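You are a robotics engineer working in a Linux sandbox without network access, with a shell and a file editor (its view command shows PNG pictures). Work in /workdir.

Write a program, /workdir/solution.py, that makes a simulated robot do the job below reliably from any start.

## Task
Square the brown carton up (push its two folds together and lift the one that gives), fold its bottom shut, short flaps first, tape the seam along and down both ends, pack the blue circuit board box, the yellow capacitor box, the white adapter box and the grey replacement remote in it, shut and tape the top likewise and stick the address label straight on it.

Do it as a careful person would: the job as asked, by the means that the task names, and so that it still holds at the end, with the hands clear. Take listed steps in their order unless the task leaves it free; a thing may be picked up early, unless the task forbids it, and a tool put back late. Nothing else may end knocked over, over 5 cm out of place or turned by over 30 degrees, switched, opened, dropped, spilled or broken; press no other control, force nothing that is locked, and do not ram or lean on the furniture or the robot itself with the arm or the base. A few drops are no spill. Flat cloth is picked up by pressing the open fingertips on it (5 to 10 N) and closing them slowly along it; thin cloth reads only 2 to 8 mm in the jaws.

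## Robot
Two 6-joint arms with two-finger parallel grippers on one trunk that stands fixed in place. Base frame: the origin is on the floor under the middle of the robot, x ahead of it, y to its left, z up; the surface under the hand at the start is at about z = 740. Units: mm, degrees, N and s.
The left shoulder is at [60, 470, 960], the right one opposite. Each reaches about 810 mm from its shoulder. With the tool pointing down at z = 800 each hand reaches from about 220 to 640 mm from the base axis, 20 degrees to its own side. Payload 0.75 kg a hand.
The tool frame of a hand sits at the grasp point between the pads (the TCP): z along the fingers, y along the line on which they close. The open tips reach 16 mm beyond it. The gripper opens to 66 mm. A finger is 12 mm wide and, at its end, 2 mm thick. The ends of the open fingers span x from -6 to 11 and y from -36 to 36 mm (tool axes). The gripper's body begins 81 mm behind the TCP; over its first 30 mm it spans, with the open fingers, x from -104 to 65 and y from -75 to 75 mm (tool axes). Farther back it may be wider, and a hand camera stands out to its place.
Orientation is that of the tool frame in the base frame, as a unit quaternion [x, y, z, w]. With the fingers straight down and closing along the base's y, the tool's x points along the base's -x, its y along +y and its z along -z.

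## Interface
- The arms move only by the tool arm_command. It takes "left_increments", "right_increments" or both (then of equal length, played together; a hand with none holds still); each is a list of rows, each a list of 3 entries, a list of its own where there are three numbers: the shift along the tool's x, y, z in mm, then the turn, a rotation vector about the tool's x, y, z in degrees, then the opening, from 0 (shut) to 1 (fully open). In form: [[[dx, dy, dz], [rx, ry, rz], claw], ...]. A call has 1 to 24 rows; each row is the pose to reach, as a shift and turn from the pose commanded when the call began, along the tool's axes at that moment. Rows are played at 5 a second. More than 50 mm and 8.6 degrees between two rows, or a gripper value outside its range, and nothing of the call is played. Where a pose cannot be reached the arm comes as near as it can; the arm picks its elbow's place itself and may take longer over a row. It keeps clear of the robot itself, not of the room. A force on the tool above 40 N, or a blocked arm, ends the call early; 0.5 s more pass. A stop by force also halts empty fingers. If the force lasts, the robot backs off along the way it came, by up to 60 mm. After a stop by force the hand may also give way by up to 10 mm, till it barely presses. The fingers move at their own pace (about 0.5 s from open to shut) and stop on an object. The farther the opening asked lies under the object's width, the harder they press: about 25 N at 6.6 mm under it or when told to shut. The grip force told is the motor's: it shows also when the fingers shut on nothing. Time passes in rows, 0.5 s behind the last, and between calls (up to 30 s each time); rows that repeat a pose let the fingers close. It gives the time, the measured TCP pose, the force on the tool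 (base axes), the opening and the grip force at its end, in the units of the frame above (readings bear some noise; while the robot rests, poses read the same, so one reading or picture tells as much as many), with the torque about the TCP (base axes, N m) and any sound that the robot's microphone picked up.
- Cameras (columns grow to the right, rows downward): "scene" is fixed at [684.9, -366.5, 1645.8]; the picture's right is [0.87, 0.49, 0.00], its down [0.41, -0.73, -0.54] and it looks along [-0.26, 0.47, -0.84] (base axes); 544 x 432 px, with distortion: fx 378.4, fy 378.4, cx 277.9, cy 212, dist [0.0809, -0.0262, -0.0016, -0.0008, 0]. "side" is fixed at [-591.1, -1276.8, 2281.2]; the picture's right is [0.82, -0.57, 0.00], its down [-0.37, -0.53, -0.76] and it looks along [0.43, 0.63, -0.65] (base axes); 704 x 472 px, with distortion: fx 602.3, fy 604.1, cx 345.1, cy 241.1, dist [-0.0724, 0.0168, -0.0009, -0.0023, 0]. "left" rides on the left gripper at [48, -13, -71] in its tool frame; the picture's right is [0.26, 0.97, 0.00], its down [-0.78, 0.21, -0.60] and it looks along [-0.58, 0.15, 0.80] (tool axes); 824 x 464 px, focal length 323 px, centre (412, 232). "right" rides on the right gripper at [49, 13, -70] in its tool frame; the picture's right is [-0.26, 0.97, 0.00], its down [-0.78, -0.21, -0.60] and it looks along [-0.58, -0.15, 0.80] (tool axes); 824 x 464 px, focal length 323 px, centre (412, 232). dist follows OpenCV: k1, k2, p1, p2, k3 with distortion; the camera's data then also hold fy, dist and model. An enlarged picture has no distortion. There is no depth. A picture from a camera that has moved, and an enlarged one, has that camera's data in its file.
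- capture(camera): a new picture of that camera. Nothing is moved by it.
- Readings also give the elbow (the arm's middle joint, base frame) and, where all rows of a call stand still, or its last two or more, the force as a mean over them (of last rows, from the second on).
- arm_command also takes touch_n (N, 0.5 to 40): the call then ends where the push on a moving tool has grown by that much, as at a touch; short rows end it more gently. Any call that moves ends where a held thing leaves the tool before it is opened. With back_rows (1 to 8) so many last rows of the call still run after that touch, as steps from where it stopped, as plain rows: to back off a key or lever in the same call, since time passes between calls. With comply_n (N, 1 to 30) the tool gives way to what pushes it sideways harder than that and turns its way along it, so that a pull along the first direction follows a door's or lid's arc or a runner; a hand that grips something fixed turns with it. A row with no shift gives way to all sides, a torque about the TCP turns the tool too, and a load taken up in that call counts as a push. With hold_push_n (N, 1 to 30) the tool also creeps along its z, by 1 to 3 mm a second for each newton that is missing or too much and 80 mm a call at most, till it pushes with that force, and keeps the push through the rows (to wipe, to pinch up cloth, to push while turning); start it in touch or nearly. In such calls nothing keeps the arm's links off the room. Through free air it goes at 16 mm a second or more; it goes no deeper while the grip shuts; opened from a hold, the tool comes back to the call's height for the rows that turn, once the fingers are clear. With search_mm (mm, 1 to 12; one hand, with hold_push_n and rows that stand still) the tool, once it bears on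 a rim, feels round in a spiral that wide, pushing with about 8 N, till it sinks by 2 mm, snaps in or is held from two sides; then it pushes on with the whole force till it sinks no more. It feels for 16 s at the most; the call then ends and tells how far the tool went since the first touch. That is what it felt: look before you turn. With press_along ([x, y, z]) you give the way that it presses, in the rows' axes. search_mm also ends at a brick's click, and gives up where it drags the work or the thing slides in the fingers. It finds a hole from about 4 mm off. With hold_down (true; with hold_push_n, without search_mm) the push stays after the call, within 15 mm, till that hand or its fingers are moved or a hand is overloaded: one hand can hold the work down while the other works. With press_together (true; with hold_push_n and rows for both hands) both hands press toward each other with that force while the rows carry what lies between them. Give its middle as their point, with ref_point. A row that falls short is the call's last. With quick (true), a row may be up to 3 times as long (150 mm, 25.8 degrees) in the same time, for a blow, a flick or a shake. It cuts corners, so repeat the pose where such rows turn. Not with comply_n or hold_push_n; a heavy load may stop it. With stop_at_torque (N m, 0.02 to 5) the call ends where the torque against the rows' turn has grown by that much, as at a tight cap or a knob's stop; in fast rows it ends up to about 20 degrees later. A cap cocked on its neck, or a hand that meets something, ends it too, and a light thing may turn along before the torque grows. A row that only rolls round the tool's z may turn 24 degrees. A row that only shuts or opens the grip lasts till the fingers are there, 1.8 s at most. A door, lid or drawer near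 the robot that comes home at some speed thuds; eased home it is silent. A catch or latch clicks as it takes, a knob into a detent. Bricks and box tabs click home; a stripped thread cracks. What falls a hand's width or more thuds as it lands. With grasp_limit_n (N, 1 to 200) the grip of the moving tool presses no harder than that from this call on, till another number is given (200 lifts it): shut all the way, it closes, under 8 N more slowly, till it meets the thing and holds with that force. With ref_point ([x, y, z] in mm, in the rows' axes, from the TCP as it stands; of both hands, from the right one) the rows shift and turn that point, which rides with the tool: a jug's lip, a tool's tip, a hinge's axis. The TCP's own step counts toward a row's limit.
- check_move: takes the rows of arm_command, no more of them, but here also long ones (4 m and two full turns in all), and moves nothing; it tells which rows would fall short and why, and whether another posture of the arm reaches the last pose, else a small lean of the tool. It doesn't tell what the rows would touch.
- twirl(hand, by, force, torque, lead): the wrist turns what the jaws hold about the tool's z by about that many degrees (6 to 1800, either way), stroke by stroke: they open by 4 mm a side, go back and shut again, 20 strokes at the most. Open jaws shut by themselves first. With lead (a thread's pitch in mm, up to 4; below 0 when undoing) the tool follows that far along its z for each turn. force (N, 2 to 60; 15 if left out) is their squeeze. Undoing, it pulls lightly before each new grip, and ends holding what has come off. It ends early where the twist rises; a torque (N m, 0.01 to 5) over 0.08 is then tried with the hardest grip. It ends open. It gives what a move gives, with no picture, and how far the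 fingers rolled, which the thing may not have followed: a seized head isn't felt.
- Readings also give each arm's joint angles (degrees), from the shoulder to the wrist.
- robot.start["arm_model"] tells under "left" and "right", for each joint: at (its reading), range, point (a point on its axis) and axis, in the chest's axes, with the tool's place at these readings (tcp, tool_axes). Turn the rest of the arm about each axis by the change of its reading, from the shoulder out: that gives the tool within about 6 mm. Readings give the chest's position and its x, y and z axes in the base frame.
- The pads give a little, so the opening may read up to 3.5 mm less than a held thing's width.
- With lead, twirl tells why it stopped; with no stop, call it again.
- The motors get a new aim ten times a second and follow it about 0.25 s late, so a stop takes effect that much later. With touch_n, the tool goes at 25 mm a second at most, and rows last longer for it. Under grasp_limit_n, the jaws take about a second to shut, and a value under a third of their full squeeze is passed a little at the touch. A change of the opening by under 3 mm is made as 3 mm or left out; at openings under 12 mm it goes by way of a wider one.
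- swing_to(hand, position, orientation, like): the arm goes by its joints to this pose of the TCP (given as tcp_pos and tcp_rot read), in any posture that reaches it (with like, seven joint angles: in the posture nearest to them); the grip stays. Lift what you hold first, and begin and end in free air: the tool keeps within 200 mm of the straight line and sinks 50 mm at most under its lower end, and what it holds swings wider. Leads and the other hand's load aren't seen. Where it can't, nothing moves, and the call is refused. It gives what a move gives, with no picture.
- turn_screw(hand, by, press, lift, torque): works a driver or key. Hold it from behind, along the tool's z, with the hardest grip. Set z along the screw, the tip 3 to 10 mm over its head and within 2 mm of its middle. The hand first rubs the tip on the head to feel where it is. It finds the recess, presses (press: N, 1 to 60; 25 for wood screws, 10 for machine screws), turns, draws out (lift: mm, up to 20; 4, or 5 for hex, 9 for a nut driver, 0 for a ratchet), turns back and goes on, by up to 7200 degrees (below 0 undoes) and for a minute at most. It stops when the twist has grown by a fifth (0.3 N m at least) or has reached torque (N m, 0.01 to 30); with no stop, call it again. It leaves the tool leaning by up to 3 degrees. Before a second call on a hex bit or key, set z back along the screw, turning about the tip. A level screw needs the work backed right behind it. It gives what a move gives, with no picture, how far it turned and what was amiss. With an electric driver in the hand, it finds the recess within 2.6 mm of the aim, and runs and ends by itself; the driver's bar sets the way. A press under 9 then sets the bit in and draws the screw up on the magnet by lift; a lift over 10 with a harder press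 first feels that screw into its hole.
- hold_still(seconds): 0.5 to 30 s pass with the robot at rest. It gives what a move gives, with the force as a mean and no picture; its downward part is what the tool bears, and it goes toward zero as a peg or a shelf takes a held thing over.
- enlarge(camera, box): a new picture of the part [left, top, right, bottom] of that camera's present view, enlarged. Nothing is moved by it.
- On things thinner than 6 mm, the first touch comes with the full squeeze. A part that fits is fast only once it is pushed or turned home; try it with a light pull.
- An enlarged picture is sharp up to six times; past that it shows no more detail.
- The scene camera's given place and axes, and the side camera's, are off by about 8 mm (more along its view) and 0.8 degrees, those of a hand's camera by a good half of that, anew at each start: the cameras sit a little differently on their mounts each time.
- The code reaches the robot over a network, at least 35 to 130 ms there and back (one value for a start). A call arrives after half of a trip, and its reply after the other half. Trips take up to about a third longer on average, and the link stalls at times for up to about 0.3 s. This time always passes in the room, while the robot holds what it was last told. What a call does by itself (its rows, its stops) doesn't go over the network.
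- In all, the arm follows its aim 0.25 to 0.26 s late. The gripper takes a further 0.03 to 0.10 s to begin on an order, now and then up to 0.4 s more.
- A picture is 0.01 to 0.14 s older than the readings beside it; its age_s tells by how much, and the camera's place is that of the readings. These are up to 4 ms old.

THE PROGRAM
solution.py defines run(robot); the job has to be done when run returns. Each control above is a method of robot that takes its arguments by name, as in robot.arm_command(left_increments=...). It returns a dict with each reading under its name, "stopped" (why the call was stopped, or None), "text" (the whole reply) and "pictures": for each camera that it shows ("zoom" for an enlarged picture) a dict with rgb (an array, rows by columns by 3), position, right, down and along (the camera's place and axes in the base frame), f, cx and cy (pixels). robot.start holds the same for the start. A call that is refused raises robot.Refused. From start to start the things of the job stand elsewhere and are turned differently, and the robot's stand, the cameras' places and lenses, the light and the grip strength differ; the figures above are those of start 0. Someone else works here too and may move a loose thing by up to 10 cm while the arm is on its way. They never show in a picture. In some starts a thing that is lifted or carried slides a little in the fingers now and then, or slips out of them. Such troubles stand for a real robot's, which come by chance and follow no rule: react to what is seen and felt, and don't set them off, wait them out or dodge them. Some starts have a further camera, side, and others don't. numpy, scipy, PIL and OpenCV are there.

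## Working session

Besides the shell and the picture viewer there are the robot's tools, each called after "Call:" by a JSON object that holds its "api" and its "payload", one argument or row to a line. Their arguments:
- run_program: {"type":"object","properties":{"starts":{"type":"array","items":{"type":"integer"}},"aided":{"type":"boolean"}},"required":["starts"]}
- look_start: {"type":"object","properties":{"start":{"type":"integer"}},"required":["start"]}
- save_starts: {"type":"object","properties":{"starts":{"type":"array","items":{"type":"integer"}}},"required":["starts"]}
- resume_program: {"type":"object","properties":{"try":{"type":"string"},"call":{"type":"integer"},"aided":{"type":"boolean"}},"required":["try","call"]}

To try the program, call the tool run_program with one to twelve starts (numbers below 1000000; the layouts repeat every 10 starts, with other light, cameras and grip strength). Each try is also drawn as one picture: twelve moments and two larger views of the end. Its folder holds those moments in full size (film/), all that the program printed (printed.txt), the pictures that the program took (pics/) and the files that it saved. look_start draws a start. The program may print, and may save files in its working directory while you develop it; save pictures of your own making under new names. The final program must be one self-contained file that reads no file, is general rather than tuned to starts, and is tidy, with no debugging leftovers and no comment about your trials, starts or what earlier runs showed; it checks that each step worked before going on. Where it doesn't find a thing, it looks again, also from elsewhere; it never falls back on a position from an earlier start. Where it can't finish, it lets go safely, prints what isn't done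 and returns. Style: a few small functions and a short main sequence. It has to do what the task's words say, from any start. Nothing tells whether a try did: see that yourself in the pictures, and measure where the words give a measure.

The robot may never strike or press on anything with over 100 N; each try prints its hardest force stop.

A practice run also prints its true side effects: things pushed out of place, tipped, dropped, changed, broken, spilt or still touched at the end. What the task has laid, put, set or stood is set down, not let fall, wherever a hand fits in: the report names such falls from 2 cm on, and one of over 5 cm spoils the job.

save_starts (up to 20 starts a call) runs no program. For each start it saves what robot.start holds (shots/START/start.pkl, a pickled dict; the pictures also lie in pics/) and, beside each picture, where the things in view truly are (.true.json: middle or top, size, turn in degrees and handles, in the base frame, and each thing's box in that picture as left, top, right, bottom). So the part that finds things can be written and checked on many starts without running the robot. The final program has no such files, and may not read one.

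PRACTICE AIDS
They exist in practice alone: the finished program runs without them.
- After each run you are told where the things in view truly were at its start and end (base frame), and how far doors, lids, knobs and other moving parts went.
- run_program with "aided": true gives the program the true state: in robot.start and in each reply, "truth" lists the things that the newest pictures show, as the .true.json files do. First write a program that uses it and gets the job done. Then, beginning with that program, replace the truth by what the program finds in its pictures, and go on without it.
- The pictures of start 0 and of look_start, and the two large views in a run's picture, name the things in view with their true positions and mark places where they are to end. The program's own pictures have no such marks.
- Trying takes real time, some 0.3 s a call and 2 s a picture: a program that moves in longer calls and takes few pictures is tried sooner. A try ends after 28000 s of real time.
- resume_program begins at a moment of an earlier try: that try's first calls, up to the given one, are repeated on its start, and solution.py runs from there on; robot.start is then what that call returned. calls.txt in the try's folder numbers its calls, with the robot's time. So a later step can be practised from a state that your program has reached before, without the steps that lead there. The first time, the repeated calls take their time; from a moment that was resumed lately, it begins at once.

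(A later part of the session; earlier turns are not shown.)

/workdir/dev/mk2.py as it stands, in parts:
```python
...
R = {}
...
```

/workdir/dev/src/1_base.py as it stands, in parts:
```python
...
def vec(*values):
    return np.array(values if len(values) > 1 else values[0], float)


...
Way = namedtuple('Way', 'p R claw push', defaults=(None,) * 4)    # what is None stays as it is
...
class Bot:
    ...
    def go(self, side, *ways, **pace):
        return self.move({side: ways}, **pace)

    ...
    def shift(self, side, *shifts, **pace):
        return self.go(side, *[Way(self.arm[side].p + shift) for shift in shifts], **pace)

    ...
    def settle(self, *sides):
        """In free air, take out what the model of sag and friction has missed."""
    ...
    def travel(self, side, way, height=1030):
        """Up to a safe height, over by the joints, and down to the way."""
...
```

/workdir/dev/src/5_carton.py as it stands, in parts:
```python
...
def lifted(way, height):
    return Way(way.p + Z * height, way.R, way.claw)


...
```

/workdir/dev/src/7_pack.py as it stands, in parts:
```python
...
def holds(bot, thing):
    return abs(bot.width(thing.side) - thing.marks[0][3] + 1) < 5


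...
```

```bash
cd /workdir/dev && cat src/4_gun.py src/5_carton.py
```

```text
# ---------------------------------------------------------------- tape gun

GRIP = vec(-195, 33, -4), turn(Y * -46) @ turn(Z * 180) @ leaning(X, 0)    # the tool in the gun's axes
PARKING = vec(165, -165, 862), turn(Z * 21)                                # on the robot's stand
GUN_WEIGHT, ROCKING = 5, 0.007                                             # it rocks in the jaws by so many degrees per N mm


def gun_way(grip, p, G, push=None):
    return Way(p + G @ grip[0], G @ grip[1], None, push)


def see_gun(bot, p, G, spread):
    """The pose of the gun where it lies."""
    def pose(v):
        return v[:3] - turn(Z * v[3]) @ GUN_MIDDLE, turn(Z * v[3])
    middle = p + G @ GUN_MIDDLE
    views = [view for name in ('scene', 'right') for view in [bot.look(name, middle, 190 + spread)] if view]
    v, quality = cover(views, lambda v: gun_shape(*pose(v)), (*middle, azimuth(G[:, 0])), (spread, spread, 4, spread / 3))
    seen('gun', v, quality, views, gun_shape(*pose(v)))
    return pose(v) if quality > 0.6 else None


def feel_gun(bot):
    """See how the gun sits in the jaws, for it creeps under its own weight."""
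    def pose(v):
        G = R @ GRIP[1].T @ turn(v[3:])
        return p - G @ v[:3], G
    (p, R), (hold, held) = bot.pose('right'), bot.grip
    views = [bot.look('right', p, 300)]
    v, quality = cover(views, lambda v: gun_shape(*pose(v)), (*hold, *rotvec(GRIP[1] @ held.T)), (6, 1, 4, 2, 7, 4))
    seen('held', v, quality, views, gun_shape(*pose(v)))
    if quality < 0.6 or bot.width('right') < 17:
        raise Trouble('the tape gun has left the hand')
    bot.grip = v[:3], turn([-v[3], -v[4], 0]) @ GRIP[1]
    bot.arm['right'].lever = -v[:3] @ bot.grip[1]


def take_gun(bot):
    for _ in tries('the tape gun cannot be taken', 5):
        way = gun_way(GRIP, *bot.gun)
        bot.travel('right', way._replace(p=way.p + Z * 140, claw=1), 1000)
        found = see_gun(bot, *bot.gun, 40)
        if not found:
            continue
        moved, bot.gun = norm(found[0] - bot.gun[0]), found
        if moved > 30:
            continue
        way = gun_way(GRIP, *bot.gun)
        bot.go('right', Way(way.p + Z * 45, way.R, 0.8))
        bot.settle('right')
        bot.go('right', way, step=12)
        bot.grasp('right')
        if 17 < bot.width('right') < 27:
            bot.grip, bot.arm['right'].weight = (GRIP[0], turn(Y * -8) @ GRIP[1]), GUN_WEIGHT
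            bot.shift('right', Z * 30, step=8)
            return bot.shift('right', Z * 130, step=20)
        bot.go('right', Way(claw=0.8), Way(), Way(way.p + Z * 60))


def lay_gun(bot, p, G):
    """Set the gun down; its drooping nose lands first and turns it back in the jaws."""
    arm = bot.arm['right']
    bot.go('right', gun_way(GRIP, p + Z * 110, G), step=25)
    feel_gun(bot)
    grip = bot.grip[0], GRIP[1]
    bot.go('right', gun_way(grip, p + Z * 70, G), step=15)
    bot.settle('right')
    arm.weight, arm.lever = 0, 0 * Z
    bot.go('right', gun_way(grip, p - Z * 2, G, -Z * 2), step=6)
    probe('laid', 'gun')
    bot.grasp('right', 0.8)
    bot.shift('right', Z * 140, step=20)
    bot.gun = see_gun(bot, p, G, 20)
    if not bot.gun:
        raise Trouble('the tape gun does not lie where it was put')


def swing_gun(p, G):
    """Ways that take the gun from over where it lies to where it hangs ready, its weight always on one side."""
    start, ready, angle = gun_way(GRIP, p + Z * 140, G).p, vec(330, -330, 1080), azimuth(G[:, 0])
    return [Way(start + (ready - start) * k + Z * 50 * sin(180 * k),
                turn(Z * (angle - (115 + angle) * k)) @ turn(Y * 46 * min(1, 2 * k)) @ GRIP[1]) for k in np.linspace(0, 1, 11)]


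def clear_gun_away(bot):
    """The gun lies where the carton is to be worked on, so it waits on the robot's stand."""
    for spot in tries('the tape gun is nowhere to be seen', 4):
        bot.gun = see_gun(bot, vec(600, -180, TABLE + 29), np.eye(3), 50)
        if bot.gun:
            break
        bot.travel('right', watching(vec(250, -100 - 100 * spot, 1060), vec(450, -130, TABLE)))
    take_gun(bot)
    bot.home = bot.gun
    lay_gun(bot, *PARKING)
    rest(bot)


def fetch_gun(bot):
    take_gun(bot)
    bot.go('right', *swing_gun(*bot.gun))
    feel_gun(bot)


def park_gun(bot):
    bot.go('right', *swing_gun(*PARKING)[::-1])
    lay_gun(bot, *PARKING)
    rest(bot)


def return_gun(bot):
    take_gun(bot)
    lay_gun(bot, *bot.home)
    rest(bot)


# ---------------------------------------------------------------- squaring the carton

OPEN, SHUT, SPLAYED = (0,) * 4, (90,) * 4, (-30, -30, -45, -45)
FLAT_PLACE, SQUARE_PLACE = vec(440, 125), vec(440, 35)
WORK_PLACE, PACK_PLACE, LABEL_PLACE = vec(402, -62, -25), vec(388, 20, -20), vec(450, 125, 0)    # x, y and heading
ON_LEGS, UPRIGHT = TABLE + 177, TABLE + 102                                                      # heights of the rim


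def tips(point, R, claw=None, push=None):
    return Way(point - R[:, 2] * TIP, R, claw, push)


def lifted(way, height):
    return Way(way.p + Z * height, way.R, way.claw)


def see_lying(bot, shear, doubt, level=False):
    """The middle of the wall that the carton lies on, the direction of its left fold, and how far it is opened."""
    def shape(v):
        C = turn(Z * (v[3] - 180)) @ turn(X * 90)
        return carton_shape(v[:3] + C @ heading(v[4]) * 75 + Z * 2.5, C, v[4], OPEN, OPEN)
    for _ in tries('the carton is not seen lying on the table', 2):
        views = views_of(bot, vec(440, 80, 790), 280)
        v, quality = cover(views, shape, (440, 130, TABLE, 90, shear), (40, 50, 4 if level else 1, 12, doubt))
        seen('lying', v, quality, views, shape(v))
        if quality > 0.6:
            if level:
                bot.level(v[2] - TABLE)
            return vec(v[0], v[1], TABLE), heading(v[3]), v[4]
        rest(bot)


def lay_out_flat(bot):
    """Slide the flat carton under the left fingertips to where both its folds are free."""
    for k in tries('the flat carton does not slide', 4):
        c, u, _ = see_lying(bot, 2, 0.5, level=k == 0)
        if norm(c[:2] - FLAT_PLACE) < 22:
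            return c, u
        first, last = (tips(vec(*point, TABLE + 12), leaning(-u, 10), 1, -Z * 9) for point in (c[:2], FLAT_PLACE))
        bot.travel('left', lifted(first, 20))
        bot.settle('left')
        bot.go('left', first, step=6)
        bot.go('left', last, step=15)
        bot.go('left', lifted(last, 5), lifted(last, 60))
        rest(bot)


def edges(point, toward, lean, push=None):
    """Open fingertips whose heels are level with a point and whose leading edges are over it."""
    R = leaning(toward, lean)
    return tips(point + Z * 12 * sin(lean) + R[:, 0] * 6, R, 0.8, push)


def fold_stop(c, u, shear, force=0, down=0):
    """The left fingertips on the table with their edges in the left fold, leaning as far as the wall needs."""
    return edges(c + u * 107 + Z * 1.5 * (down == 0), -u, max(17, shear - 43), -u * force - Z * down)


def open_carton(bot):
    """Push the two folds together and lift the right one, which gives."""
    def lifter(shear, force, down=0):
        below = np.interp(shear, (20, 60), (0, 9))
        fold = c - u * (107 + 150 * cos(shear)) + Z * (150 * sin(shear) - 5 - below)
        return edges(fold, u, lean, u * force - Z * down)

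    def raising(*angles):
        forces = np.interp(angles, (7, 10, 20, 45), (14, 19, 14, 8))
        bot.both(*[(fold_stop(c, u, a, force, 4), lifter(a, force)) for a, force in zip(angles, forces)], step=6)

    for k in tries('the flat carton does not open', 6):
        (c, u), lean = lay_out_flat(bot), (32, 6)[k % 2]
        right, c = lifter(2, 0, 3), c + u * 11
        left, right = fold_stop(c, u, 2, 0, 6), right._replace(p=right.p - u * 12)
        bot.travel('left', lifted(left, 20))
        bot.travel('right', lifted(right, 20))
        bot.settle('left', 'right')
        bot.both((left, right), (left, lifter(2, 1, 3)), (fold_stop(c, u, 2, 13, 5), lifter(2, 13, 2)), step=4)
        probe('push')
        raising(7, 8, 10, 10, 20, 30, 42)
        probe('lift')
        gives = norm(np.subtract(*[p + R @ (-6, 0, TIP) for p, R in map(bot.pose, SHOULDER)])) < 358
        if gives:
            raising(*range(48, 85, 6))
            probe('up')
        bot.go('right', *[lifted(lifter(a, 0), 0) for a in (range(80, 29, -10) if gives else (20, 4))], step=15)
        left, right = bot.arm['left'].p, bot.arm['right'].p
        bot.both((Way(left + u * 10 + Z * 15), Way(right - u * 30 + Z * 10)), (Way(left + u * 20 + Z * 150), Way(right - u * 70 + Z * 120)))
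        rest(bot)
        if see_lying(bot, 25, 20)[2] > 15:
            return


def fork(c, u, shear, force=0, down=0, bite=20, back=0):
    """The open right jaws astride the raised fold, one fingertip on the wall below it; at a bite of 36 the other is on top."""
    z, up, wall = u * cos(55) - Z * sin(55), u * sin(55) + Z * cos(55), Z * sin(shear) - u * cos(shear)
    fold, slope = c - u * 112 + Z * 2 + wall * 150, max(shear, 55)
    lower = fold + (u * cos(slope) - Z * sin(slope)) * bite / sin(max(shear, 90))
    push = (u * sin(shear) + Z * cos(shear)) * force - wall * down
    return tips(lower + up * JAWS / 2 - z * back, frame(z, np.cross(up, z)), 1, push)


def square_carton(bot):
    """The walls spring back, so they are held well past square until they stay square."""
    for _ in tries('the carton does not stay square', 5):
        c, u, shear = see_lying(bot, 60, 25)
        if shear > 86:
            return c, u, shear
        left, right = fold_stop(c + u * 14, u, shear), fork(c - u * 15, u, shear)
        bot.travel('right', fork(c - u * 15, u, shear, back=70))
        bot.travel('left', lifted(left, 25))
        bot.settle('left', 'right')
        bot.both((left, right), (fold_stop(c, u, shear), fork(c, u, shear)), step=8)
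        c, u = vec(*SQUARE_PLACE, TABLE), Y
        bot.both((fold_stop(c, u, shear + 5, 3), fork(c, u, shear + 5, 3)), step=12, swing=3)
        bot.both(*[(fold_stop(c, u, a, force), fork(c, u, a, force, force * 0.8))
                   for a in np.linspace(shear + 5, 88, 14) for force in [min(10, (a - shear) / 3)]])
        probe('88')
        bot.go('right', fork(c, u, 88, 10, 18, 36), step=5)
        probe('90')
        bot.shift('left', u * 20 + Z * 8, u * 120 + Z * 150)
        bot.go('right', *[fork(c, u, a, 9, np.interp(a, (100, 135), (18, 10)), 36) for a in range(93, 136, 3)])
        probe('135')
        bot.wait(75)
        bot.go('right', *[fork(c, u, a, bite=36) for a in range(130, 79, -5)], fork(c, u, 80, back=60))
        rest(bot)


class Box:
    """The standing carton: x runs to its far end, y to its left side, and heights count from the rim."""

    def __init__(self, place, rim):
        self.place, self.rim, self.axes = place, rim, turn(Z * place[2])
        self.x, self.y = self.axes.T[:2]

    def at(self, x, y, z):
        return vec(*self.place[:2], self.rim) + self.axes @ (x, y, z)

    def poke(self, x, y, z, toward, lean, claw=0, push=None):
        return tips(self.at(x, y, z), leaning(heading(self.place[2] + toward), lean), claw, push)

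    def flap(self, k, angle, radius, off, aside=0):
        """A point off the outer face of a flap, and the direction from there into the flap."""
        out = (X, -X, Y, -Y)[k]
        along, face = Z * cos(angle) - out * sin(angle), out * cos(angle) + Z * sin(angle)
        point = (out * 110 if k < 2 else out * 75 + Z * 4) + along * radius + face * off + np.cross(Z, out) * aside
        return point, -self.axes @ face


def see_box(bot, place, rim, flaps, doubt=15):
    """The standing carton, with the angles of its upper flaps."""
    def shape(v):
        return carton_shape(vec(v[0], v[1], rim - HEIGHT / 2), turn(Z * v[2]), v[3], v[4:], OPEN if rim == ON_LEGS else SHUT)
    for _ in tries('the carton is not seen standing', 2):
        views = views_of(bot, vec(*place[:2], rim - 30), 240)
        v, quality = cover(views, shape, (*place, 90, *flaps), (30, 30, 10, 3, *[doubt] * 4))
        seen('box', v, quality, views, shape(v))
        if quality > 0.6:
            box = Box(v[:3], rim)
            box.flaps = v[4:]
            return box
        rest(bot)


def stand_up(bot):
    """Pinch the upper bottom flap and tip the carton onto its top flaps; it sags, so the hand turns on past upright."""
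    def holding(share, angle, height, back=0):
        place = start + (WORK_PLACE + (*heading(WORK_PLACE[2] + 90)[:2] * 76, 0) - start) * share
        C = turn(Z * place[2]) @ turn(X * (90 - angle))
        return Way(vec(*place[:2], TABLE + height) + C @ ((-55, 0, 48) - pinch[:, 2] * back), C @ pinch)

    pinch = frame(X * sin(35) - Z * cos(35), -X)
    for _ in tries('the carton cannot be pinched'):
        c, u, shear = square_carton(bot)
        start = vec(*(c - u * 152 * cos(shear) + np.cross(Z, u) * 50)[:2], azimuth(-u))
        bot.travel('left', holding(0, 0, 173, 80)._replace(claw=1))
        bot.settle('left')
        bot.go('left', holding(0, 0, 153, 60), holding(0, 0, 153), Way(claw=0), Way(), Way(), Way(), step=15)
        probe('pinch')
        if bot.width('left') > 0.8:
            break
        bot.go('left', Way(claw=1), Way(), holding(0, 0, 173, 80))
    bot.go('left', *[holding(angle / 120, angle, min(153 + angle * 2, 243)) for angle in range(10, 121, 10)], step=20, swing=4)
    probe('hang')
    bot.go('left', holding(1, 120, 186), holding(1, 90, 184), step=10, swing=3)
    probe('level')
    bot.go('left', holding(1, 90, 176), Way(claw=0.8), Way(), Way(), step=4)
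    bot.go('left', holding(1, 90, 200, 80))
    bot.place = WORK_PLACE
    rest(bot)


# ---------------------------------------------------------------- flaps

def splay(bot, box, flaps, hands, to):
    """Bend two facing flaps outward, out of the hands' way; hands are each one's lean, its heading and its roll."""
    def at(angle, force=0, height=0):
        ways = []
        for k, (lean, toward, roll) in zip(flaps, hands):
            point, inward = box.flap(k, -angle, 52, np.interp(angle, (0, 60), (-16, -5)))
            R = box.axes @ frame(leaning(heading(toward), lean)[:, 2], heading(roll))
            ways.append(tips(box.at(*point) + Z * height, R, 0, -inward * force))
        return ways
    start = min(-8, -max(box.flaps[list(flaps)]))
    for side, way in zip(SHOULDER, at(start, 0, 50)):
        bot.travel(side, way, box.rim + 115)
    bot.both(*[at(angle, np.interp(angle, (0, 50), (0, 6))) for angle in np.linspace(start, to, 11)], step=12)
    probe('splay')
    bot.both(at(to * 0.7, 0, 5), at(to * 0.45, 0, 15), at(to * 0.45, 0, 90))


def splay_sides(bot, box):
    splay(bot, box, (2, 3), ((38, -35, -110), (15, 90, 120)), 100)


def splay_ends(bot, box):
    splay(bot, box, (1, 0), ((15, -55, 180), (33, 65, -135)), 70)


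def fold_ends(bot, box, to):
    """Press both short flaps in past square and keep them there until they take a set; False if they jam."""
    def at(angle, off=6, height=0, force=0):
        (near, inward), (far, inward2) = (box.flap(k, angle, 49, off, aside) for k, aside in ((1, 27), (0, 36)))
        lean = np.interp(angle - height, (20, 85), (38, 20))
        return box.poke(*near + Z * height, -55, 23, push=inward * force), box.poke(*far + Z * height, 100, lean, push=inward2 * force)
    start = min(*box.flaps[:2], 0) - 5
    for side, way in zip(SHOULDER, at(start, 32, 40)):
        bot.travel(side, way, box.rim + 105)
    bot.settle('left', 'right')
    bot.both(at(start, 32), *[at(angle, force=np.interp(angle - start, (20, 70), (0, 7))) for angle in np.linspace(start, to, 16)], step=12)
    probe('ends')
    folded = all(bot.pose(side)[0][2] < way.p[2] for side, way in zip(SHOULDER, at(102)))
    bot.wait(90 if folded else 0)
    bot.both(at(100, 11), at(70, 16), at(45, 21), at(45, 21, 55))
    rest(bot)
    return folded


def fold_sides(bot, box, wedged):
    """Press both long flaps shut until they take a set.

    Where the short flaps still stand too high, the right jaws wedge them down until the left flap is over them.
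    """
    def wedge(z, claw, push=None):
        return box.poke(0, -0.3 * z, z, 90, 25, claw, push)

    def at(k, angle, off=6, height=0, force=0, down=0):
        point, inward = box.flap(k, angle, 48, off)
        lean = 58 if wedged and k == 2 else 48
        return box.poke(*point + Z * height, -65 if k == 2 else 125, lean, push=inward * force - Z * down)

    def sweep(k, first, last, down=0):
        return [at(k, angle, force=np.interp(angle - starts[k - 2], (10, 70), (0, 9)), down=np.interp(angle, (20, 60), (0, down)))
                for angle in np.linspace(first, last, 14)]

    starts = box.flaps[2:] - 8
    bot.travel('left', at(2, starts[0], 30, 30), box.rim + 105)
    bot.travel('right', wedge(60, 0.6) if wedged else at(3, starts[1], 30, 30), box.rim + 105)
    bot.settle('left', 'right')
    if wedged:
        bot.go('right', wedge(12, 0.6), Way(claw=1), Way(), step=10)
        bot.go('right', wedge(-22, 1, -Z * 6), step=4)
        probe('wedge')
        bot.both((at(2, starts[0], 25), Way()), *[(way, Way(push=-way.push * (1, 1, 0) - Z * 6)) for way in sweep(2, starts[0], 68, 5)], step=10)
        probe('l68')
        bot.go('right', wedge(-22, 0.3), Way(), wedge(90, 0.3), step=15)
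        bot.go('left', *sweep(2, 68, 90, 5)[::3], step=10)
        bot.go('right', Way(bot.arm['right'].p - box.y * 120 + Z * 30, claw=0), at(3, starts[1], 35, 50), at(3, starts[1], 25))
        bot.go('right', *sweep(3, starts[1], 90, 3), step=10)
    else:
        bot.both((at(2, starts[0], 25), at(3, starts[1], 25)), *zip(sweep(2, starts[0], 90, 3), sweep(3, starts[1], 90, 3)), step=10)
    probe('both')
    folded = all(bot.pose(side)[0][2] < at(k, 70).p[2] for side, k in zip(SHOULDER, (2, 3)))
    bot.wait(30 if folded else 0)
    bot.both((at(2, 60, 16), at(3, 60, 16)), (at(2, 30, 40, 70), at(3, 30, 40, 70)))
    rest(bot)
    return folded


# ---------------------------------------------------------------- carrying

def clamp(box, z, roll, pitch, gap=0, force=0):
    """Both hands' open fingertips on the long walls, rolled about the line between them."""
    return [tips(box.at(0, side * (78 + gap), z), box.axes @ turn(Y * (roll + 20 * (side < 0))) @ frame(-side * Y, Z)
                 @ turn(-Y * pitch * np.sign(cos(roll))), 1, -side * box.y * force) for side in (1, -1)]


def close_in(bot, box, z, roll):
    for side, way in zip(SHOULDER, clamp(box, z + 40, roll, 15, 70)):
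        bot.travel(side, way)
    bot.both(clamp(box, z, roll, 15, 50), clamp(box, z, roll, 15, 12))
    bot.settle('left', 'right')
    bot.both(clamp(box, z, roll, 15, 0, 12), step=4)


def draw_back(bot, box, z):
    bot.both(clamp(box, z, -180, 15, 15), step=5)
    bot.both(clamp(box, z + 20, -180, 15, 80))
    rest(bot)


def turn_over(bot, box):
    close_in(bot, box, -61, 0)
    bot.both(clamp(box, 4, 0, 15, 0, 12), step=10)
    bot.both(*[clamp(Box(box.place + (PACK_PLACE - box.place) * k, box.rim), 4, -180 * k, 15 * abs(1 - 2 * k), 0, 12)
               for k in np.linspace(0, 1, 13)])
    probe('over')
    box, bot.place = Box(PACK_PLACE, UPRIGHT), PACK_PLACE
    bot.both(clamp(box, -20, -180, 15, 0, 12), step=15)
    bot.both(clamp(box, -42, -180, 15, 0, 12), step=4)
    draw_back(bot, box, -40)


def put_box(bot, place, rim, flaps):
    """The carton as it is seen to stand, after carrying it to its place if it was off."""
    for _ in tries('the carton cannot be carried to its place', 4):
        box = see_box(bot, bot.place, rim, flaps)
        if norm(box.place[:2] - place[:2]) < 18 and abs(box.place[2] - place[2]) < 6:
            return box
        close_in(bot, box, -42, -180)
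        goal, z, bot.place = Box(place, rim), -32 if rim == ON_LEGS else -42, place
        bot.both(*[clamp(*at, -180, 15, 0, 12) for at in ((box, z), (goal, z), (goal, -42))], step=8, swing=3)
        draw_back(bot, goal, -42)
```

```bash
cd /workdir/dev && cat src/6_tape.py src/7_pack.py x2.py dbg.py fakes.py dry2.py mk2.py lg.py sh.py
```

```text
# ---------------------------------------------------------------- taping

def roller(bot, box, x, z, lean, forth=0, down=0, aside=0):
    """The way that has the gun's roller at a place by the seam, pushing there."""
    G, push = box.axes @ np.column_stack([-Z, X, -Y]) @ turn(Z * lean), box.axes @ (forth, 0, -down)
    moment = np.cross(bot.grip[0], push @ G) - np.cross((85, 17, 0), GUN_WEIGHT * Z @ G)
    rocked = turn(-Z * np.clip(0.5 + ROCKING * moment[2], -7, 7)) @ bot.grip[1]
    return gun_way((bot.grip[0], rocked), box.at(x, aside, z + 6), G, push)


def lay_tape(bot, box):
    """Roll the tape up the far end, along the seam and down the near end, and cut it; tell if it stuck all the way."""
    def roll(*stations):
        bot.heard = ''
        bot.go('right', *[roller(bot, box, *station) for station in stations], step=4, swing=2.5)
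        return 'rip' in bot.heard and 'snap' not in bot.heard

    bot.go('right', roller(bot, box, 140, 40, 14, aside=-80), roller(bot, box, 145, -20, 14), step=20)
    feel_gun(bot)
    bot.go('right', roller(bot, box, 140, -55, 12), step=10)
    bot.settle('right')
    probe('near')
    stuck = [roll((124, -55, 12, -6), (124, -25, 13, -6, -3), (124, -2, 22, -6, -3)),
             roll((121, 15, 25, -3, -3), (110, 17, 28, -1), (108, 12, 28, 0, 10), (42, 12, 28, -1, 11))]
    probe('along')
    feel_gun(bot)
    bot.shift('left', Z * 30, Z * 70 + box.y * 120)
    stuck.append(roll((-25, 12, 35, -1, 11)))
    bot.go('left', box.poke(30, 78, 38, -65, 45), box.poke(30, 48, 23, -65, 45))
    bot.go('left', box.poke(30, 48, 8, -65, 45, push=-Z * 15), step=5)
    stuck.append(roll((-102, 12, 50, -1, 9), (-108, 15, 53, -1, 2), (-132, 14, 55, -1)))
    probe('edge')
    feel_gun(bot)
    stuck.append(roll((-132, -8, 55), (-124, -10, 55, 6), (-124, -52, 55, 6, 2)))
    probe('down')
    roll((-124, -2, 55, 6), (-132, -2, 55), (-132, -46, 55))
    probe('again')
    roll((-130, -48, 40, 2), (-132, -50, 16, 3))
    probe('cut')
    roll((-145, -45, 14))
    bot.go('right', roller(bot, box, -200, -10, 35, aside=-170))
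    bot.shift('left', Z * 50)
    note('stuck', stuck)
    return all(stuck)


def tape(bot, rim):
    """The left fingers hold both long flaps down, astride the seam, while the right hand works the gun."""
    for _ in tries('the tape does not hold'):
        box = put_box(bot, WORK_PLACE, rim, (88, 88, 55, 55))
        bot.travel('left', box.poke(-75, 0, 100, 0, 40, 0.7), box.rim + 115)
        bot.settle('left')
        bot.go('left', box.poke(-75, 0, 60, 0, 40, 0.7), box.poke(-75, 0, 13, 0, 40, 0.7, -Z * 20), step=6)
        probe('straddle')
        fetch_gun(bot)
        stuck = lay_tape(bot, box)
        park_gun(bot)
        if stuck and min(see_box(bot, WORK_PLACE, rim, SHUT).flaps[2:]) > 75:
            return


# ---------------------------------------------------------------- packing

BENCH = {'left': [(450, 470), (560, 470), (340, 470), (450, 300), (450, 130)],
         'right': [(470, -290), (560, -290), (360, -290), (450, -150)]}


def sightings(bot, thing):
    """Look over the bench from one place after another, and yield where the thing seems to lie and how it is turned."""
    for spot in BENCH[thing.side] * 2:
        spot = vec(*spot, thing.top)
        bot.travel(thing.side, watching(vec(spot[0] - 130, spot[1] * 0.9, 1030), spot))
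        p, angle, likeness = find(bot.look(thing.side, spot, 280), thing, spot, 200)
        if likeness > 0.4:
            yield p, angle
    raise Trouble(f'the {thing.name} is nowhere to be had')


def see_near(bot, thing, p, radius):
    view = bot.look(thing.side, p, 80 + radius)
    return find(view, thing, p, radius) if view else (p, 0, 0)


def bite(thing):
    return min(15, thing.top - TABLE - 6)


def grasping(thing, p, angle):
    """The jaws across a thing; the left hand keeps its bulk away from the wall at the bench's end."""
    along = heading(angle) * -np.sign(cos(angle + 60 * (thing.side == 'left')))
    return tips(vec(p[0], p[1], thing.top - bite(thing)), turn(X * np.clip((p[1] - 525) / 2.5, 0, 15)) @ frame(-Z, along), 1)


def holds(bot, thing):
    return abs(bot.width(thing.side) - thing.marks[0][3] + 1) < 5


def pick(bot, thing):
    """Come down on a thing in stages, looking anew at each, and lift it."""
    side = thing.side
    for p, angle in sightings(bot, thing):
        for height in (150, 60, 60, 60):
            way = grasping(thing, p, angle)
            bot.travel(side, lifted(way._replace(p=way.p + way.R[:, 0] * (20 + height / 8)), height), 840)
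            before, (p, angle, likeness) = p, see_near(bot, thing, vec(*p[:2], thing.top), 110)
            if likeness < 0.5:
                break
            if height < 100 and norm(p[:2] - before[:2]) < 12:
                way = grasping(thing, p, angle)
                bot.travel(side, lifted(way, 35), 0)
                bot.settle(side)
                bot.go(side, way, step=10)
                bot.grasp(side)
                probe('grasp', thing.name[:4])
                if holds(bot, thing):
                    bot.shift(side, Z * 60, step=12)
                if holds(bot, thing):
                    return
                bot.go(side, Way(claw=1), Way(), Way(), lifted(way, 100))
                break


def pack(bot, thing, x, floor, lean):
    """Set a thing down in the carton, crosswise from the left hand or lengthwise from the right.

    The hand leans by the given turn, so that its outer finger clears the wall.
    """
    side, width, tilt = thing.side, thing.marks[0][3], norm(lean)
    height = floor + (thing.top - TABLE - bite(thing)) * cos(tilt) + width / 2 * sin(tilt)
    for _ in tries(f'the {thing.name} does not stay in the hand', 4):
        box = put_box(bot, PACK_PLACE, UPRIGHT, SPLAYED)
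        pick(bot, thing)
        R = box.axes @ turn(lean) @ frame(-Z, Y if side == 'left' else -X)
        hand, axes = bot.pose(side)
        p, _, likeness = see_near(bot, thing, hand + axes[:, 2] * (TIP - bite(thing)), 25)
        slid = np.clip((p - hand) @ axes[:, 0], -20, 20) * (likeness > 0.5)
        way = tips(box.at(x, -10 * (side == 'right'), height + TABLE - UPRIGHT) - R[:, 0] * slid, R)
        above = [Way(way.p - R[:, 2] * back + Z * up, R) for back, up in ((50, 115), (50, 0), (20, 0))]
        bot.travel(side, above[0], 960)
        bot.settle(side)
        if holds(bot, thing):
            bot.go(side, *above[1:], step=15)
            bot.go(side, lifted(way, -2), step=5)
            probe('down', thing.name[:4])
            placed = holds(bot, thing) and bot.pose(side)[0][2] < way.p[2] + 15
            bot.grasp(side, (width + 7) / JAWS)
            bot.go(side, *above[::-1], step=15)
            see_near(bot, thing, way.p, 60)
            if placed:
                return rest(bot)


# ---------------------------------------------------------------- label

STUCK_LABEL = LABEL._replace(top=UPRIGHT + 6, marks=[(0, 0, 120, 82, (0, 0.3, 0.4))] + LABEL.marks)
LABEL_ASIDE = -30


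def pinching(point, toward, pitch, claw=None):
    return tips(point, frame(toward * cos(pitch) - Z * sin(pitch), np.cross(Z, toward)), claw)


def take_label(bot):
    """Pinch the end that stands out from the feeder, and draw the label off."""
    for p, _ in sightings(bot, LABEL):
        bot.travel('left', watching(p + (-130, -20, 170), p), 960)
        p, angle, likeness = see_near(bot, LABEL, p, 60)
        if likeness > 0.6:
            break
    toward = heading(angle) * np.sign(cos(angle))
    end = vec(*p[:2], LABEL.top) - toward * 57
    bot.travel('left', pinching(end - toward * 30 + Z * 20, toward, 35, 0.6), 950)
    bot.settle('left')
    bot.go('left', pinching(end + toward * 14, toward, 35), step=8)
    bot.grasp('left')
    probe('pinch', 'label')
    bot.go('left', pinching(end - toward * 20 + Z * 10, toward, 30), step=5)
    bot.go('left', pinching(end - toward * 100 + Z * 60, toward, 30), pinching(end - toward * 100 + Z * 150, toward, 20), step=10)
    probe('off', 'label')


def stick_label(bot):
    """Lay the label lengthwise on one flap, hold it down with the right hand while the left lets go, and press it on."""
    for _ in tries('the label does not get onto the carton'):
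        box = put_box(bot, LABEL_PLACE, UPRIGHT, SHUT)
        take_label(bot)
        ways = [pinching(box.at(-38, LABEL_ASIDE, 6 + z), box.x, pitch) for z, pitch in ((110, 20), (50, 17), (30, 20), (15, 25), (6, 30))]
        bot.travel('left', ways[0], 960)
        bot.settle('left')
        bot.go('left', *ways[1:], step=6)
        probe('laid', 'label')
        view = bot.look('scene', box.at(0, 0, 6), 120)
        find(view, STUCK_LABEL, box.at(0, LABEL_ASIDE, 6), 40)
        bot.travel('right', box.poke(15, LABEL_ASIDE, 45, 70, 55), 960)
        bot.settle('right')
        bot.go('right', box.poke(15, LABEL_ASIDE, 8, 70, 55, push=-Z * 9), step=5)
        bot.grasp('left', 0.2)
        bot.shift('left', Z * 3 - box.x * 35, step=4)
        probe('out', 'label')
        bot.shift('left', Z * 80 - box.x * 40)
        bot.shift('right', Z * 40)
        rest(bot, 'right')
        bot.travel('left', box.poke(48, LABEL_ASIDE, 40, 0, 25, 0.7), 930)
        bot.settle('left')
        for x in range(48, -49, -24):
            above = box.poke(x, LABEL_ASIDE, 20, 0, 25, 0.7)
            bot.go('left', above, box.poke(x, LABEL_ASIDE, 8, 0, 25, 0.7, -Z * 10), Way(), Way(), above, step=8)
        bot.travel('left', watching(box.at(-110, 40, 190), box.at(0, LABEL_ASIDE, 0)))
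        p, angle, likeness = see_near(bot, STUCK_LABEL, box.at(0, LABEL_ASIDE, 6), 60)
        rest(bot)
        if likeness > 0.5:
            if abs(sin(angle - box.place[2])) > sin(8):
                raise Trouble('the label sits askew')
            return
def s_ends(bot):
    for _ in tries('ends', 2):
        if fold_ends(bot, put_box(bot, WORK_PLACE, ON_LEGS, OPEN), 145): break
def s_sides(bot):
    if not fold_sides(bot, see_box(bot, WORK_PLACE, ON_LEGS, (88, 88, 0, 0)), False): raise Trouble('sides')
def s_tape(bot): tape(bot, ON_LEGS)
def s_flip(bot): turn_over(bot, see_box(bot, WORK_PLACE, ON_LEGS, SHUT))
def s_splay(bot):
    splay_sides(bot, put_box(bot, PACK_PLACE, UPRIGHT, OPEN)); rest(bot); splay_ends(bot, see_box(bot, PACK_PLACE, UPRIGHT, (0, 0, -45, -45))); rest(bot)
def s_blue(bot): pack(bot, BLUE_BOX, 0, 8, 0 * Y)
def s_yellow(bot): pack(bot, YELLOW_BOX, 69, 8, -20 * Y)
def s_white(bot): pack(bot, WHITE_BOX, -69, 8, 20 * Y)
def s_remote(bot): pack(bot, REMOTE, 0, 41, 8 * X)
def s_ends2(bot):
    for _ in tries('ends', 2):
        if fold_ends(bot, put_box(bot, WORK_PLACE, UPRIGHT, SPLAYED), 120): break
def s_sides2(bot):
    if not fold_sides(bot, see_box(bot, WORK_PLACE, UPRIGHT, (70, 70, -45, -45)), True): raise Trouble('sides')
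def s_tape2(bot): tape(bot, UPRIGHT)
def s_home(bot): put_box(bot, LABEL_PLACE, UPRIGHT, SHUT); return_gun(bot)
STAGES = [calibrate, clear_gun_away, open_carton, square_carton, stand_up, s_ends, s_sides, s_tape, s_flip, s_splay, s_blue, s_yellow, s_white, s_remote, s_ends2, s_sides2, s_tape2, s_home, stick_label]


# ================================================================ development tail
import pickle, time, json, traceback
from PIL import Image
np.set_printoptions(precision=1, suppress=True, linewidth=220)
RESUME = None
say = print
def print(*a, **k):
    if globals().get('DRY'): return say(*a, **k)
    with open('log.txt', 'a') as f: say(*a, file=f, **k)
class Tap:
    def __init__(s, robot): s.r = robot; s.start = robot.start; s.Refused = robot.Refused; s.n = 0; s.truth = {}; s.fresh = {}; s.t = robot.start['time_s']; s.take(robot.start); s.views = []
    def take(s, r):
        for t in r.get('truth') or []: s.truth[t['name']] = s.fresh[t['name']] = t
    def __getattr__(s, name):
        def call(**kw):
            r = getattr(s.r, name)(**kw); s.n += 1; s.take(r); s.t = r.get('time_s', s.t)
            if name in ('arm_command', 'swing_to', 'hold_still'):
                for l in r['text'].split('\n'):
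                    if l and not l.startswith(('time_s', 'left_', 'right_', 'chest', 'elbow', 'stopped', 'left j', 'right j', 'stops so far', 'left joints', 'right joints')) and (HEAR or not l.startswith('heard: rip')): print('TXT', s.t, l[:130])
                if r['stopped']: print('STOP', s.t, r['stopped'][:130])
            return r
        return call
HEAR = False
def note(*a): print(*[np.round(v, 2) if isinstance(v, float) else v for v in a])
def save(name, rgb): TAP.k = getattr(TAP.__class__, 'k', 0); Tap.k = Tap.__dict__.get('k', 0) + 1; Image.fromarray(rgb).save(f'{Tap.k:03d}_{name}.png')
SEEN = []
def overlay(view, shape):
    im = view.rgb.copy()
    for p in sum(shape.values(), []): cv2.polylines(im, [cv2.convexHull(np.int32(view.project(p) * 16))], True, (0, 255, 255), 1, cv2.LINE_AA, 4)
    return im
def brief(*names):
    out = []
    for n, t in TAP.fresh.items():
        if n.startswith('brown carton') and 'carton' in names:
            if n == 'brown carton': out.insert(0, f"c{vec(t['centre']).astype(int)}y{t['yaw']:.0f}t{t['tilt']}")
            elif 'now' in t and (abs(t['now']) > 3) and not (n.endswith('wall') and any(o[0] == 'w' for o in out)): out.append(f"w{180 - t['now'] if 'back' in n else t['now']:.0f}" if n.endswith('wall') else f"{n.split()[2][0]}{n.split()[3][0]}{t['now']:.0f}")
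        elif any(k in n for k in names if k != 'carton') and 'centre' in t and not n.startswith(('brown carton', 'goal')): out.append(f"{n[:6]}{vec(t['centre']).astype(int)}y{t.get('yaw')}t{t.get('tilt')}")
    return ' '.join(out)
def seen(tag, v, quality, views, shape):
    if globals().get('DRY'): return
    views = [w for w in views if w]; Tap.k = Tap.__dict__.get('k', 0) + 1
    print(f'{Tap.k} {TAP.t:.0f}s', tag, vec(v), f'q{quality:.2f}', len(views), '|', brief('carton' if tag in ('lying', 'box') else 'gun' if tag in ('gun', 'held') else re.split('[ _]', tag)[0]))
    ims = [cv2.resize(overlay(w, shape), (w.rgb.shape[1] * 432 // w.rgb.shape[0], 432)) for w in views]
    if ims: Image.fromarray(np.hstack(ims)).save(f'{Tap.k:03d}_{tag}.jpg', quality=88)
    pickle.dump((tag, v, [w.__dict__ for w in views], dict(TAP.fresh)), open(f'{Tap.k:03d}_{tag}.pkl', 'wb')); TAP.fresh = {}
PROBE = True
def probe(tag, *names, radius=230):
    if globals().get('DRY') or not PROBE: return
    TAP.fresh = {}; Tap.k = Tap.__dict__.get('k', 0) + 1; b = BOT; busy = [h for h in SHOULDER if norm(b.arm[h].p[:2] - (430, 0)) < 300] or ['left']
    v = b.look('scene', sum(b.arm[h].p for h in busy) / len(busy) * (.5, .5, .5) + vec(215, 0, 410), radius)
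    if v: Image.fromarray(v.rgb).save(f'{Tap.k:03d}_{tag}.jpg', quality=88)
    print(f'{Tap.k} {TAP.t:.0f}s', tag, *[f"{h[0]}:e{(b.pose(h)[0] - b.arm[h].p).round().astype(int)}F{vec(b.reply[h + '_force']).round().astype(int)}w{b.width(h):.0f}" for h in busy], true_gun() if b.arm['right'].weight > 0 else '', brief('carton', *names)); TAP.fresh = {}
def find(view, thing, around, radius, _find=find):
    p, a, q = _find(view, thing, around, radius); L, W = thing.marks[0][2:4]
    seen(thing.name + f'_r{radius}', (*p, a), q, [view], {0: [p + box((-L / 2, L / 2), (-W / 2, W / 2), (0,)) @ turn(Z * a).T]}); return p, a, q
def true_box():
    t = TAP.truth['brown carton']; h = (t['yaw'] + 115) % 180 - 115; c = vec(t['centre']); y = heading(h + 90)
    return c + y * 75 + Z * 57.5, turn(Z * h)
def true_gun():
    t = TAP.fresh.get('red tape gun')
    if not t: return ''
    c = vec(t['centre']); h = vec(t['handles'][0]) - c; G0 = BOT.pose('right')[1] @ BOT.grip[1].T
    def res(v):
        G = turn(v) @ G0; x = G[:, 0]; e = heading(t['yaw'])
        return [*(G @ vec(-93.6, -17.5, 0) - h), 2 * (np.degrees(np.arccos(G[2, 2])) - t['tilt']), (x[0] * e[1] - x[1] * e[0]) * 200, 0.01 * (v @ G0[:, 0])]
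    G = turn(least_squares(res, np.zeros(3)).x) @ G0; o, B = true_box(); O = (c - G @ vec(-141.5, 50.5, 0) - o) @ B; g = B.T @ G
    return f"ROLLER{O.round().astype(int)} lean{azimuth((-g[2, 0], g[0, 0])):.0f} tilt{np.degrees(np.arcsin(g[2, 2])):.0f} yaw{azimuth((-g[1, 2], g[0, 2])):.0f}"
TRACE = []
def trace_move(self, ways, _move=Bot.move, **pace):
    if not TRACE or globals().get('DRY'): return _move(self, ways, **pace)
    legs = list(zip(*ways.values()))
    for i in range(0, len(legs), TRACE[0]):
        _move(self, dict(zip(ways, zip(*legs[i:i + TRACE[0]]))), **pace); probe('t')
Bot.move = trace_move
def run(robot):
    global TAP, BOT
    TAP = Tap(robot); MARKS = []
    if RESUME and robot.start['time_s'] > 1:
        t = robot.start['time_s']; n, k0, state, truth = pickle.loads(RESUME[min(RESUME, key=lambda s: abs(s - t + 0.2) + 5 * np.abs(vec(pickle.loads(RESUME[s])[2]['reply']['right_joint angles']) - robot.start.get('right_joint angles', 0)).max() * ('right_joint angles' in robot.start))]); bot = Bot.__new__(Bot); TAP.n = n; TAP.truth = truth
        bot.__dict__.update(state); bot.robot = TAP
        bot.arm = {h: Arm(h) for h in SHOULDER}
        for h in SHOULDER: bot.arm[h].__dict__.update(state['arm'][h])
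        bot.lens = {}
        for h, d in state['lens'].items(): bot.lens[h] = View.__new__(View); bot.lens[h].__dict__.update(d); bot.lens[h].rgb = bot.lens[h].picture['rgb'] = np.zeros(d['shape'], np.uint8)
    else: bot = Bot(TAP); k0 = 0
    BOT = bot
    def mark(k):
        st = {a: v for a, v in bot.__dict__.items() if a != 'robot'}; st['arm'] = {h: a.__dict__ for h, a in bot.arm.items()}; st['reply'] = {a: v for a, v in bot.reply.items() if a not in ('pictures', 'truth', 'arm_model')}
        st['lens'] = {h: dict(f=v.f, place=v.place, axes=v.axes, shape=v.rgb.shape, picture={a: w for a, w in v.picture.items() if a != 'rgb'}) for h, v in bot.lens.items()}
        MARKS.append((k, TAP.n, pickle.dumps((TAP.n, k, st, TAP.truth)))); pickle.dump(MARKS, open('marks.pkl', 'wb'))
    try:
        for k, stage in enumerate(STAGES):
            if k >= k0: mark(k); print('--', k, stage.__name__); stage(bot)
        mark(len(STAGES))
    except Trouble as e: print('TROUBLE at stage', k, TAP.t, e); say('TROUBLE at stage', k, TAP.t, e, [f.name for f in traceback.extract_tb(e.__traceback__)][1:-1])
    except Exception: say('stage', k, traceback.format_exc()[-700:])
FAKE_WIDTH = {'left': 3, 'right': 22}
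def fake():
    G = globals(); lying = [(452, 243, 97, 2), (440, 130, 75, 2), (440, 130, 75, 33), (440, 130, 108, 33), (440, 35, 90, 90)]
    def calibrate(bot): rest(bot)
    def see_lying(bot, *a, **k): v = lying.pop(0) if len(lying) > 1 else lying[0]; return vec(v[0], v[1], TABLE), heading(v[2]), v[3]
    def see_gun(bot, p, G, s):
        t = TAP.truth['red tape gun']; R = turn(Z * t['yaw'])
        return (p, G) if p[2] > 800 else (vec(t['centre']) - R @ (GUN_MIDDLE * (1, 1, 0)), R)
    def feel_gun(bot): bot.grip = GRIP[0], turn(Y * -17) @ GRIP[1]; bot.arm['right'].lever = -GRIP[0] @ bot.grip[1]
    def see_box(bot, place, rim, flaps, *a, **k): b = Box(place, rim); b.flaps = vec(flaps); return b
    def find(view, thing, around, radius):
        t = [t for n, t in TAP.truth.items() if thing.name.split()[0] in n and 'feeder' not in n][0]; FAKE_WIDTH[thing.side] = thing.marks[0][3]
        if radius < 30 or thing is STUCK_LABEL: return around, 0, .9
        return vec(*t['centre'][:2], thing.top), t['yaw'] + 90 * (thing is LABEL), .9
    def lay(bot, box, f=lay_tape): f(bot, box); return True
    def take(bot, f=take_gun): FAKE_WIDTH['right'] = 22; f(bot)
    G.update(find=find, lay_tape=lay, take_gun=take)
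    G.update(see_lying=see_lying, see_gun=see_gun, feel_gun=feel_gun, see_box=see_box); STAGES[0] = calibrate
    if 'fake2' in G: fake2()
#!/usr/bin/env python3
"""dry2.py: check reach etc. of ../solution.py on an ideal fake robot; vision is replaced by exp's FAKE hooks"""
import sys, os, pickle, json, glob, io, contextlib
os.makedirs('/tmp/dry', exist_ok=True); os.chdir('/tmp/dry')
S = {}; exec(open('/workdir/solution.py').read(), S); globals().update({k: v for k, v in S.items() if k[0] != '_'})
n = sys.argv[1] if len(sys.argv) > 1 else '3'
class Fake:
    Refused = KeyError
    def __init__(s):
        s.start = pickle.load(open(f'/workdir/shots/{n}/start.pkl', 'rb')); T = {}
        for f in glob.glob(f'/workdir/shots/{n}/pics/*.true.json'):
            for t in json.load(open(f))['things']: T[t['name']] = t
        s.start['truth'] = list(T.values()); s.r = dict(s.start); s.k = 0; s.seen = set()
    def out(s, arms=()):
        for a in arms: s.r[a.side + '_joint angles'] = np.insert(a.q, 2, 0); s.r[a.side + '_width'] = S.get('FAKE_WIDTH', {}).get(a.side, 0) if a.claw == 0 else a.claw * 66
        s.r['stopped'] = None; s.r['text'] = ''; s.r['pictures'] = {**s.start['pictures'], 'zoom': s.start['pictures']['scene']}; return dict(s.r)
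    def arm_command(s, **kw): s.k += 1; s.r['time_s'] += len(list(kw.values())[0]) * .2 + .6; return s.out(S['BOT'].arm.values())
    def capture(s, **kw): return s.out()
    enlarge = hold_still = swing_to = capture
order = Arm.order; worst = {}
def checked(self, p, R, claw, push, share):
    q = self.joints(p, R); w = p - R[:, 2] * 200 - SHOULDER[self.side]; d = norm(w); m = min((q - LOWEST)[[0, 1, 2, 3, 5]].min(), (HIGHEST - q).min())
    low = min((p + R @ vec(x, y, z))[2] for x, y, z in ((-104, 0, -97), (65, 0, -76), (0, 75, -90), (0, -75, -90)))
    bad = max(d - 578, (14 - q[4]), 4 - m, np.abs(q - self.q).max() - 30, 735 - low)
    if bad > 0:
        st = [f for f in traceback.extract_stack() if f.filename == '<string>' and f.name not in ('move', 'plan', 'press', 'go', 'both', 'shift', 'travel', '<listcomp>', 'run', 'order', 'trace_move', 'roll')]; key = (self.side, *[f'{f.name}:{f.lineno}' for f in st[-2:]])
        if bad > worst.get(key, (0,))[0]: worst[key] = (bad, f'p={p.round()} reach {d:.0f} low {low:.0f} q={q.round()}')
    return order(self, p, R, claw, push, share)
Arm.order = checked; S['DRY'] = True
if 'fake' in S: S['fake']()
buf = io.StringIO()
with contextlib.redirect_stdout(buf): f = Fake(); S['run'](f)
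for k, v in worst.items(): print(*k, v[1])
L = buf.getvalue(); i = max(L.find('TROUBLE'), L.find('Traceback'), L.find('File "')); print(L[i:][:900] if i >= 0 else '', 'dry done', f.k, 'calls', round(f.r['time_s']), 's')
#!/usr/bin/env python3
"""mk2.py exp.py [run_dir_prefix:stage ...]: src/*.py + dbg.py + exp.py -> solution.py (with the states to resume from)"""
import sys, pickle, glob, py_compile, os
os.chdir('/workdir/dev')
src = ''.join(open(f).read() for f in sorted(glob.glob('src/*.py'))) + open('dbg.py').read() + open(sys.argv[1]).read() + open('fakes.py').read()
R = {}
for a in sys.argv[2:]:
    pre, stage = a.split(':')
    for d in sorted(glob.glob(f'/workdir/runs/{pre}*')):
        for k, n, state in pickle.load(open(d + '/marks.pkl', 'rb')):
            if k == int(stage):
                st = pickle.loads(state)[2]; R[round(st['reply']['time_s'], 1)] = state; print('resume', os.path.basename(d), 'call', n, 'stage', k)
src = src.replace('RESUME = None', 'RESUME = ' + repr(R))
open('../solution.py', 'w').write(src); py_compile.compile('../solution.py', doraise=True)
#!/usr/bin/env python3
"""lg.py RUNPREFIX from_stage [to_stage]: print log parts"""
import sys, glob
lo = int(sys.argv[2]); hi = int(sys.argv[3]) if len(sys.argv) > 3 else 99
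for d in sorted(glob.glob(f'/workdir/runs/{sys.argv[1]}*')):
    print('==', d.split('/')[-1]); k = 0
    for l in open(d + '/log.txt'):
        if l.startswith('-- '): k = int(l.split()[1])
        if lo <= k <= hi: print(' '.join(l.split()).replace('[ ', '[').replace('the force on the tool passed its limit', '').replace('(the readings are from after the stop)', '')[:170])
#!/usr/bin/env python3
"""sh.py RUN height k1 k2 ...: montage of the debug pictures k of a run"""
import sys, glob, cv2, numpy as np
d = sorted(glob.glob(f'/workdir/runs/{sys.argv[1]}*'))[0]; h = int(sys.argv[2]); ims = []
for k in sys.argv[3:]:
    for f in glob.glob(f'{d}/{int(k):03d}_*.jpg'):
        im = cv2.imread(f); im = cv2.resize(im, (im.shape[1] * h // im.shape[0], h), interpolation=cv2.INTER_AREA); cv2.putText(im, f.split('/')[-1][:-4], (3, 14), 0, .5, (0, 255, 255), 1); ims.append(im)
rows = [[]]
for im in ims:
    if sum(i.shape[1] for i in rows[-1]) + im.shape[1] > 1650 and rows[-1]: rows.append([])
    rows[-1].append(im)
rows = [np.hstack(r) for r in rows]; w = max(r.shape[1] for r in rows)
cv2.imwrite('/tmp/m.png', np.vstack([np.pad(r, ((0, 0), (0, w - r.shape[1]), (0, 0))) for r in rows]))
```

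```bash
cd /workdir/dev && python3 - <<'E'
import re
p='src/7_pack.py'; s=open(p).read()
s=s.replace("""        above = [Way(way.p - R[:, 2] * back + Z * up, R) for back, up in ((50, 115), (50, 0), (20, 0))]
        bot.travel(side, above[0], 960)
        bot.settle(side)
        if holds(bot, thing):
            bot.go(side, *above[1:], step=15)
""","""        bot.travel(side, lifted(way, 116 - floor), 960)
        bot.settle(side)
        if holds(bot, thing):
            bot.go(side, lifted(way, 20), step=15)
""")
s=s.replace("""            bot.go(side, *above[::-1], step=15)
""","""            bot.shift(side, -R[:, 2] * 20, -R[:, 2] * 20 + Z * (80 - floor), step=12)
""")
open(p,'w').write(s)
p='src/5_carton.py'; s=open(p).read()
s=s.replace("vec(388, 20, -20)","vec(388, 26, -20)")
open(p,'w').write(s)
E
./mk2.py x2.py && for i in 2 3 5; do ./dry2.py $i; done
```

```text
left stick_label:1207 take_label:1193 p=[579. 535. 950.] reach 378 low 940 q=[-12.  12. 114.  91.  12. 171.]
 dry done 422 calls 1099 s
 dry done 417 calls 1075 s
right calibrate:1358 rest:435 p=[278.  20. 988.] reach 586 low 1064 q=[66. 41. 41.  0. 99. 66.]
 dry done 421 calls 1095 s
```

```bash
nproc
```

```text
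2
```

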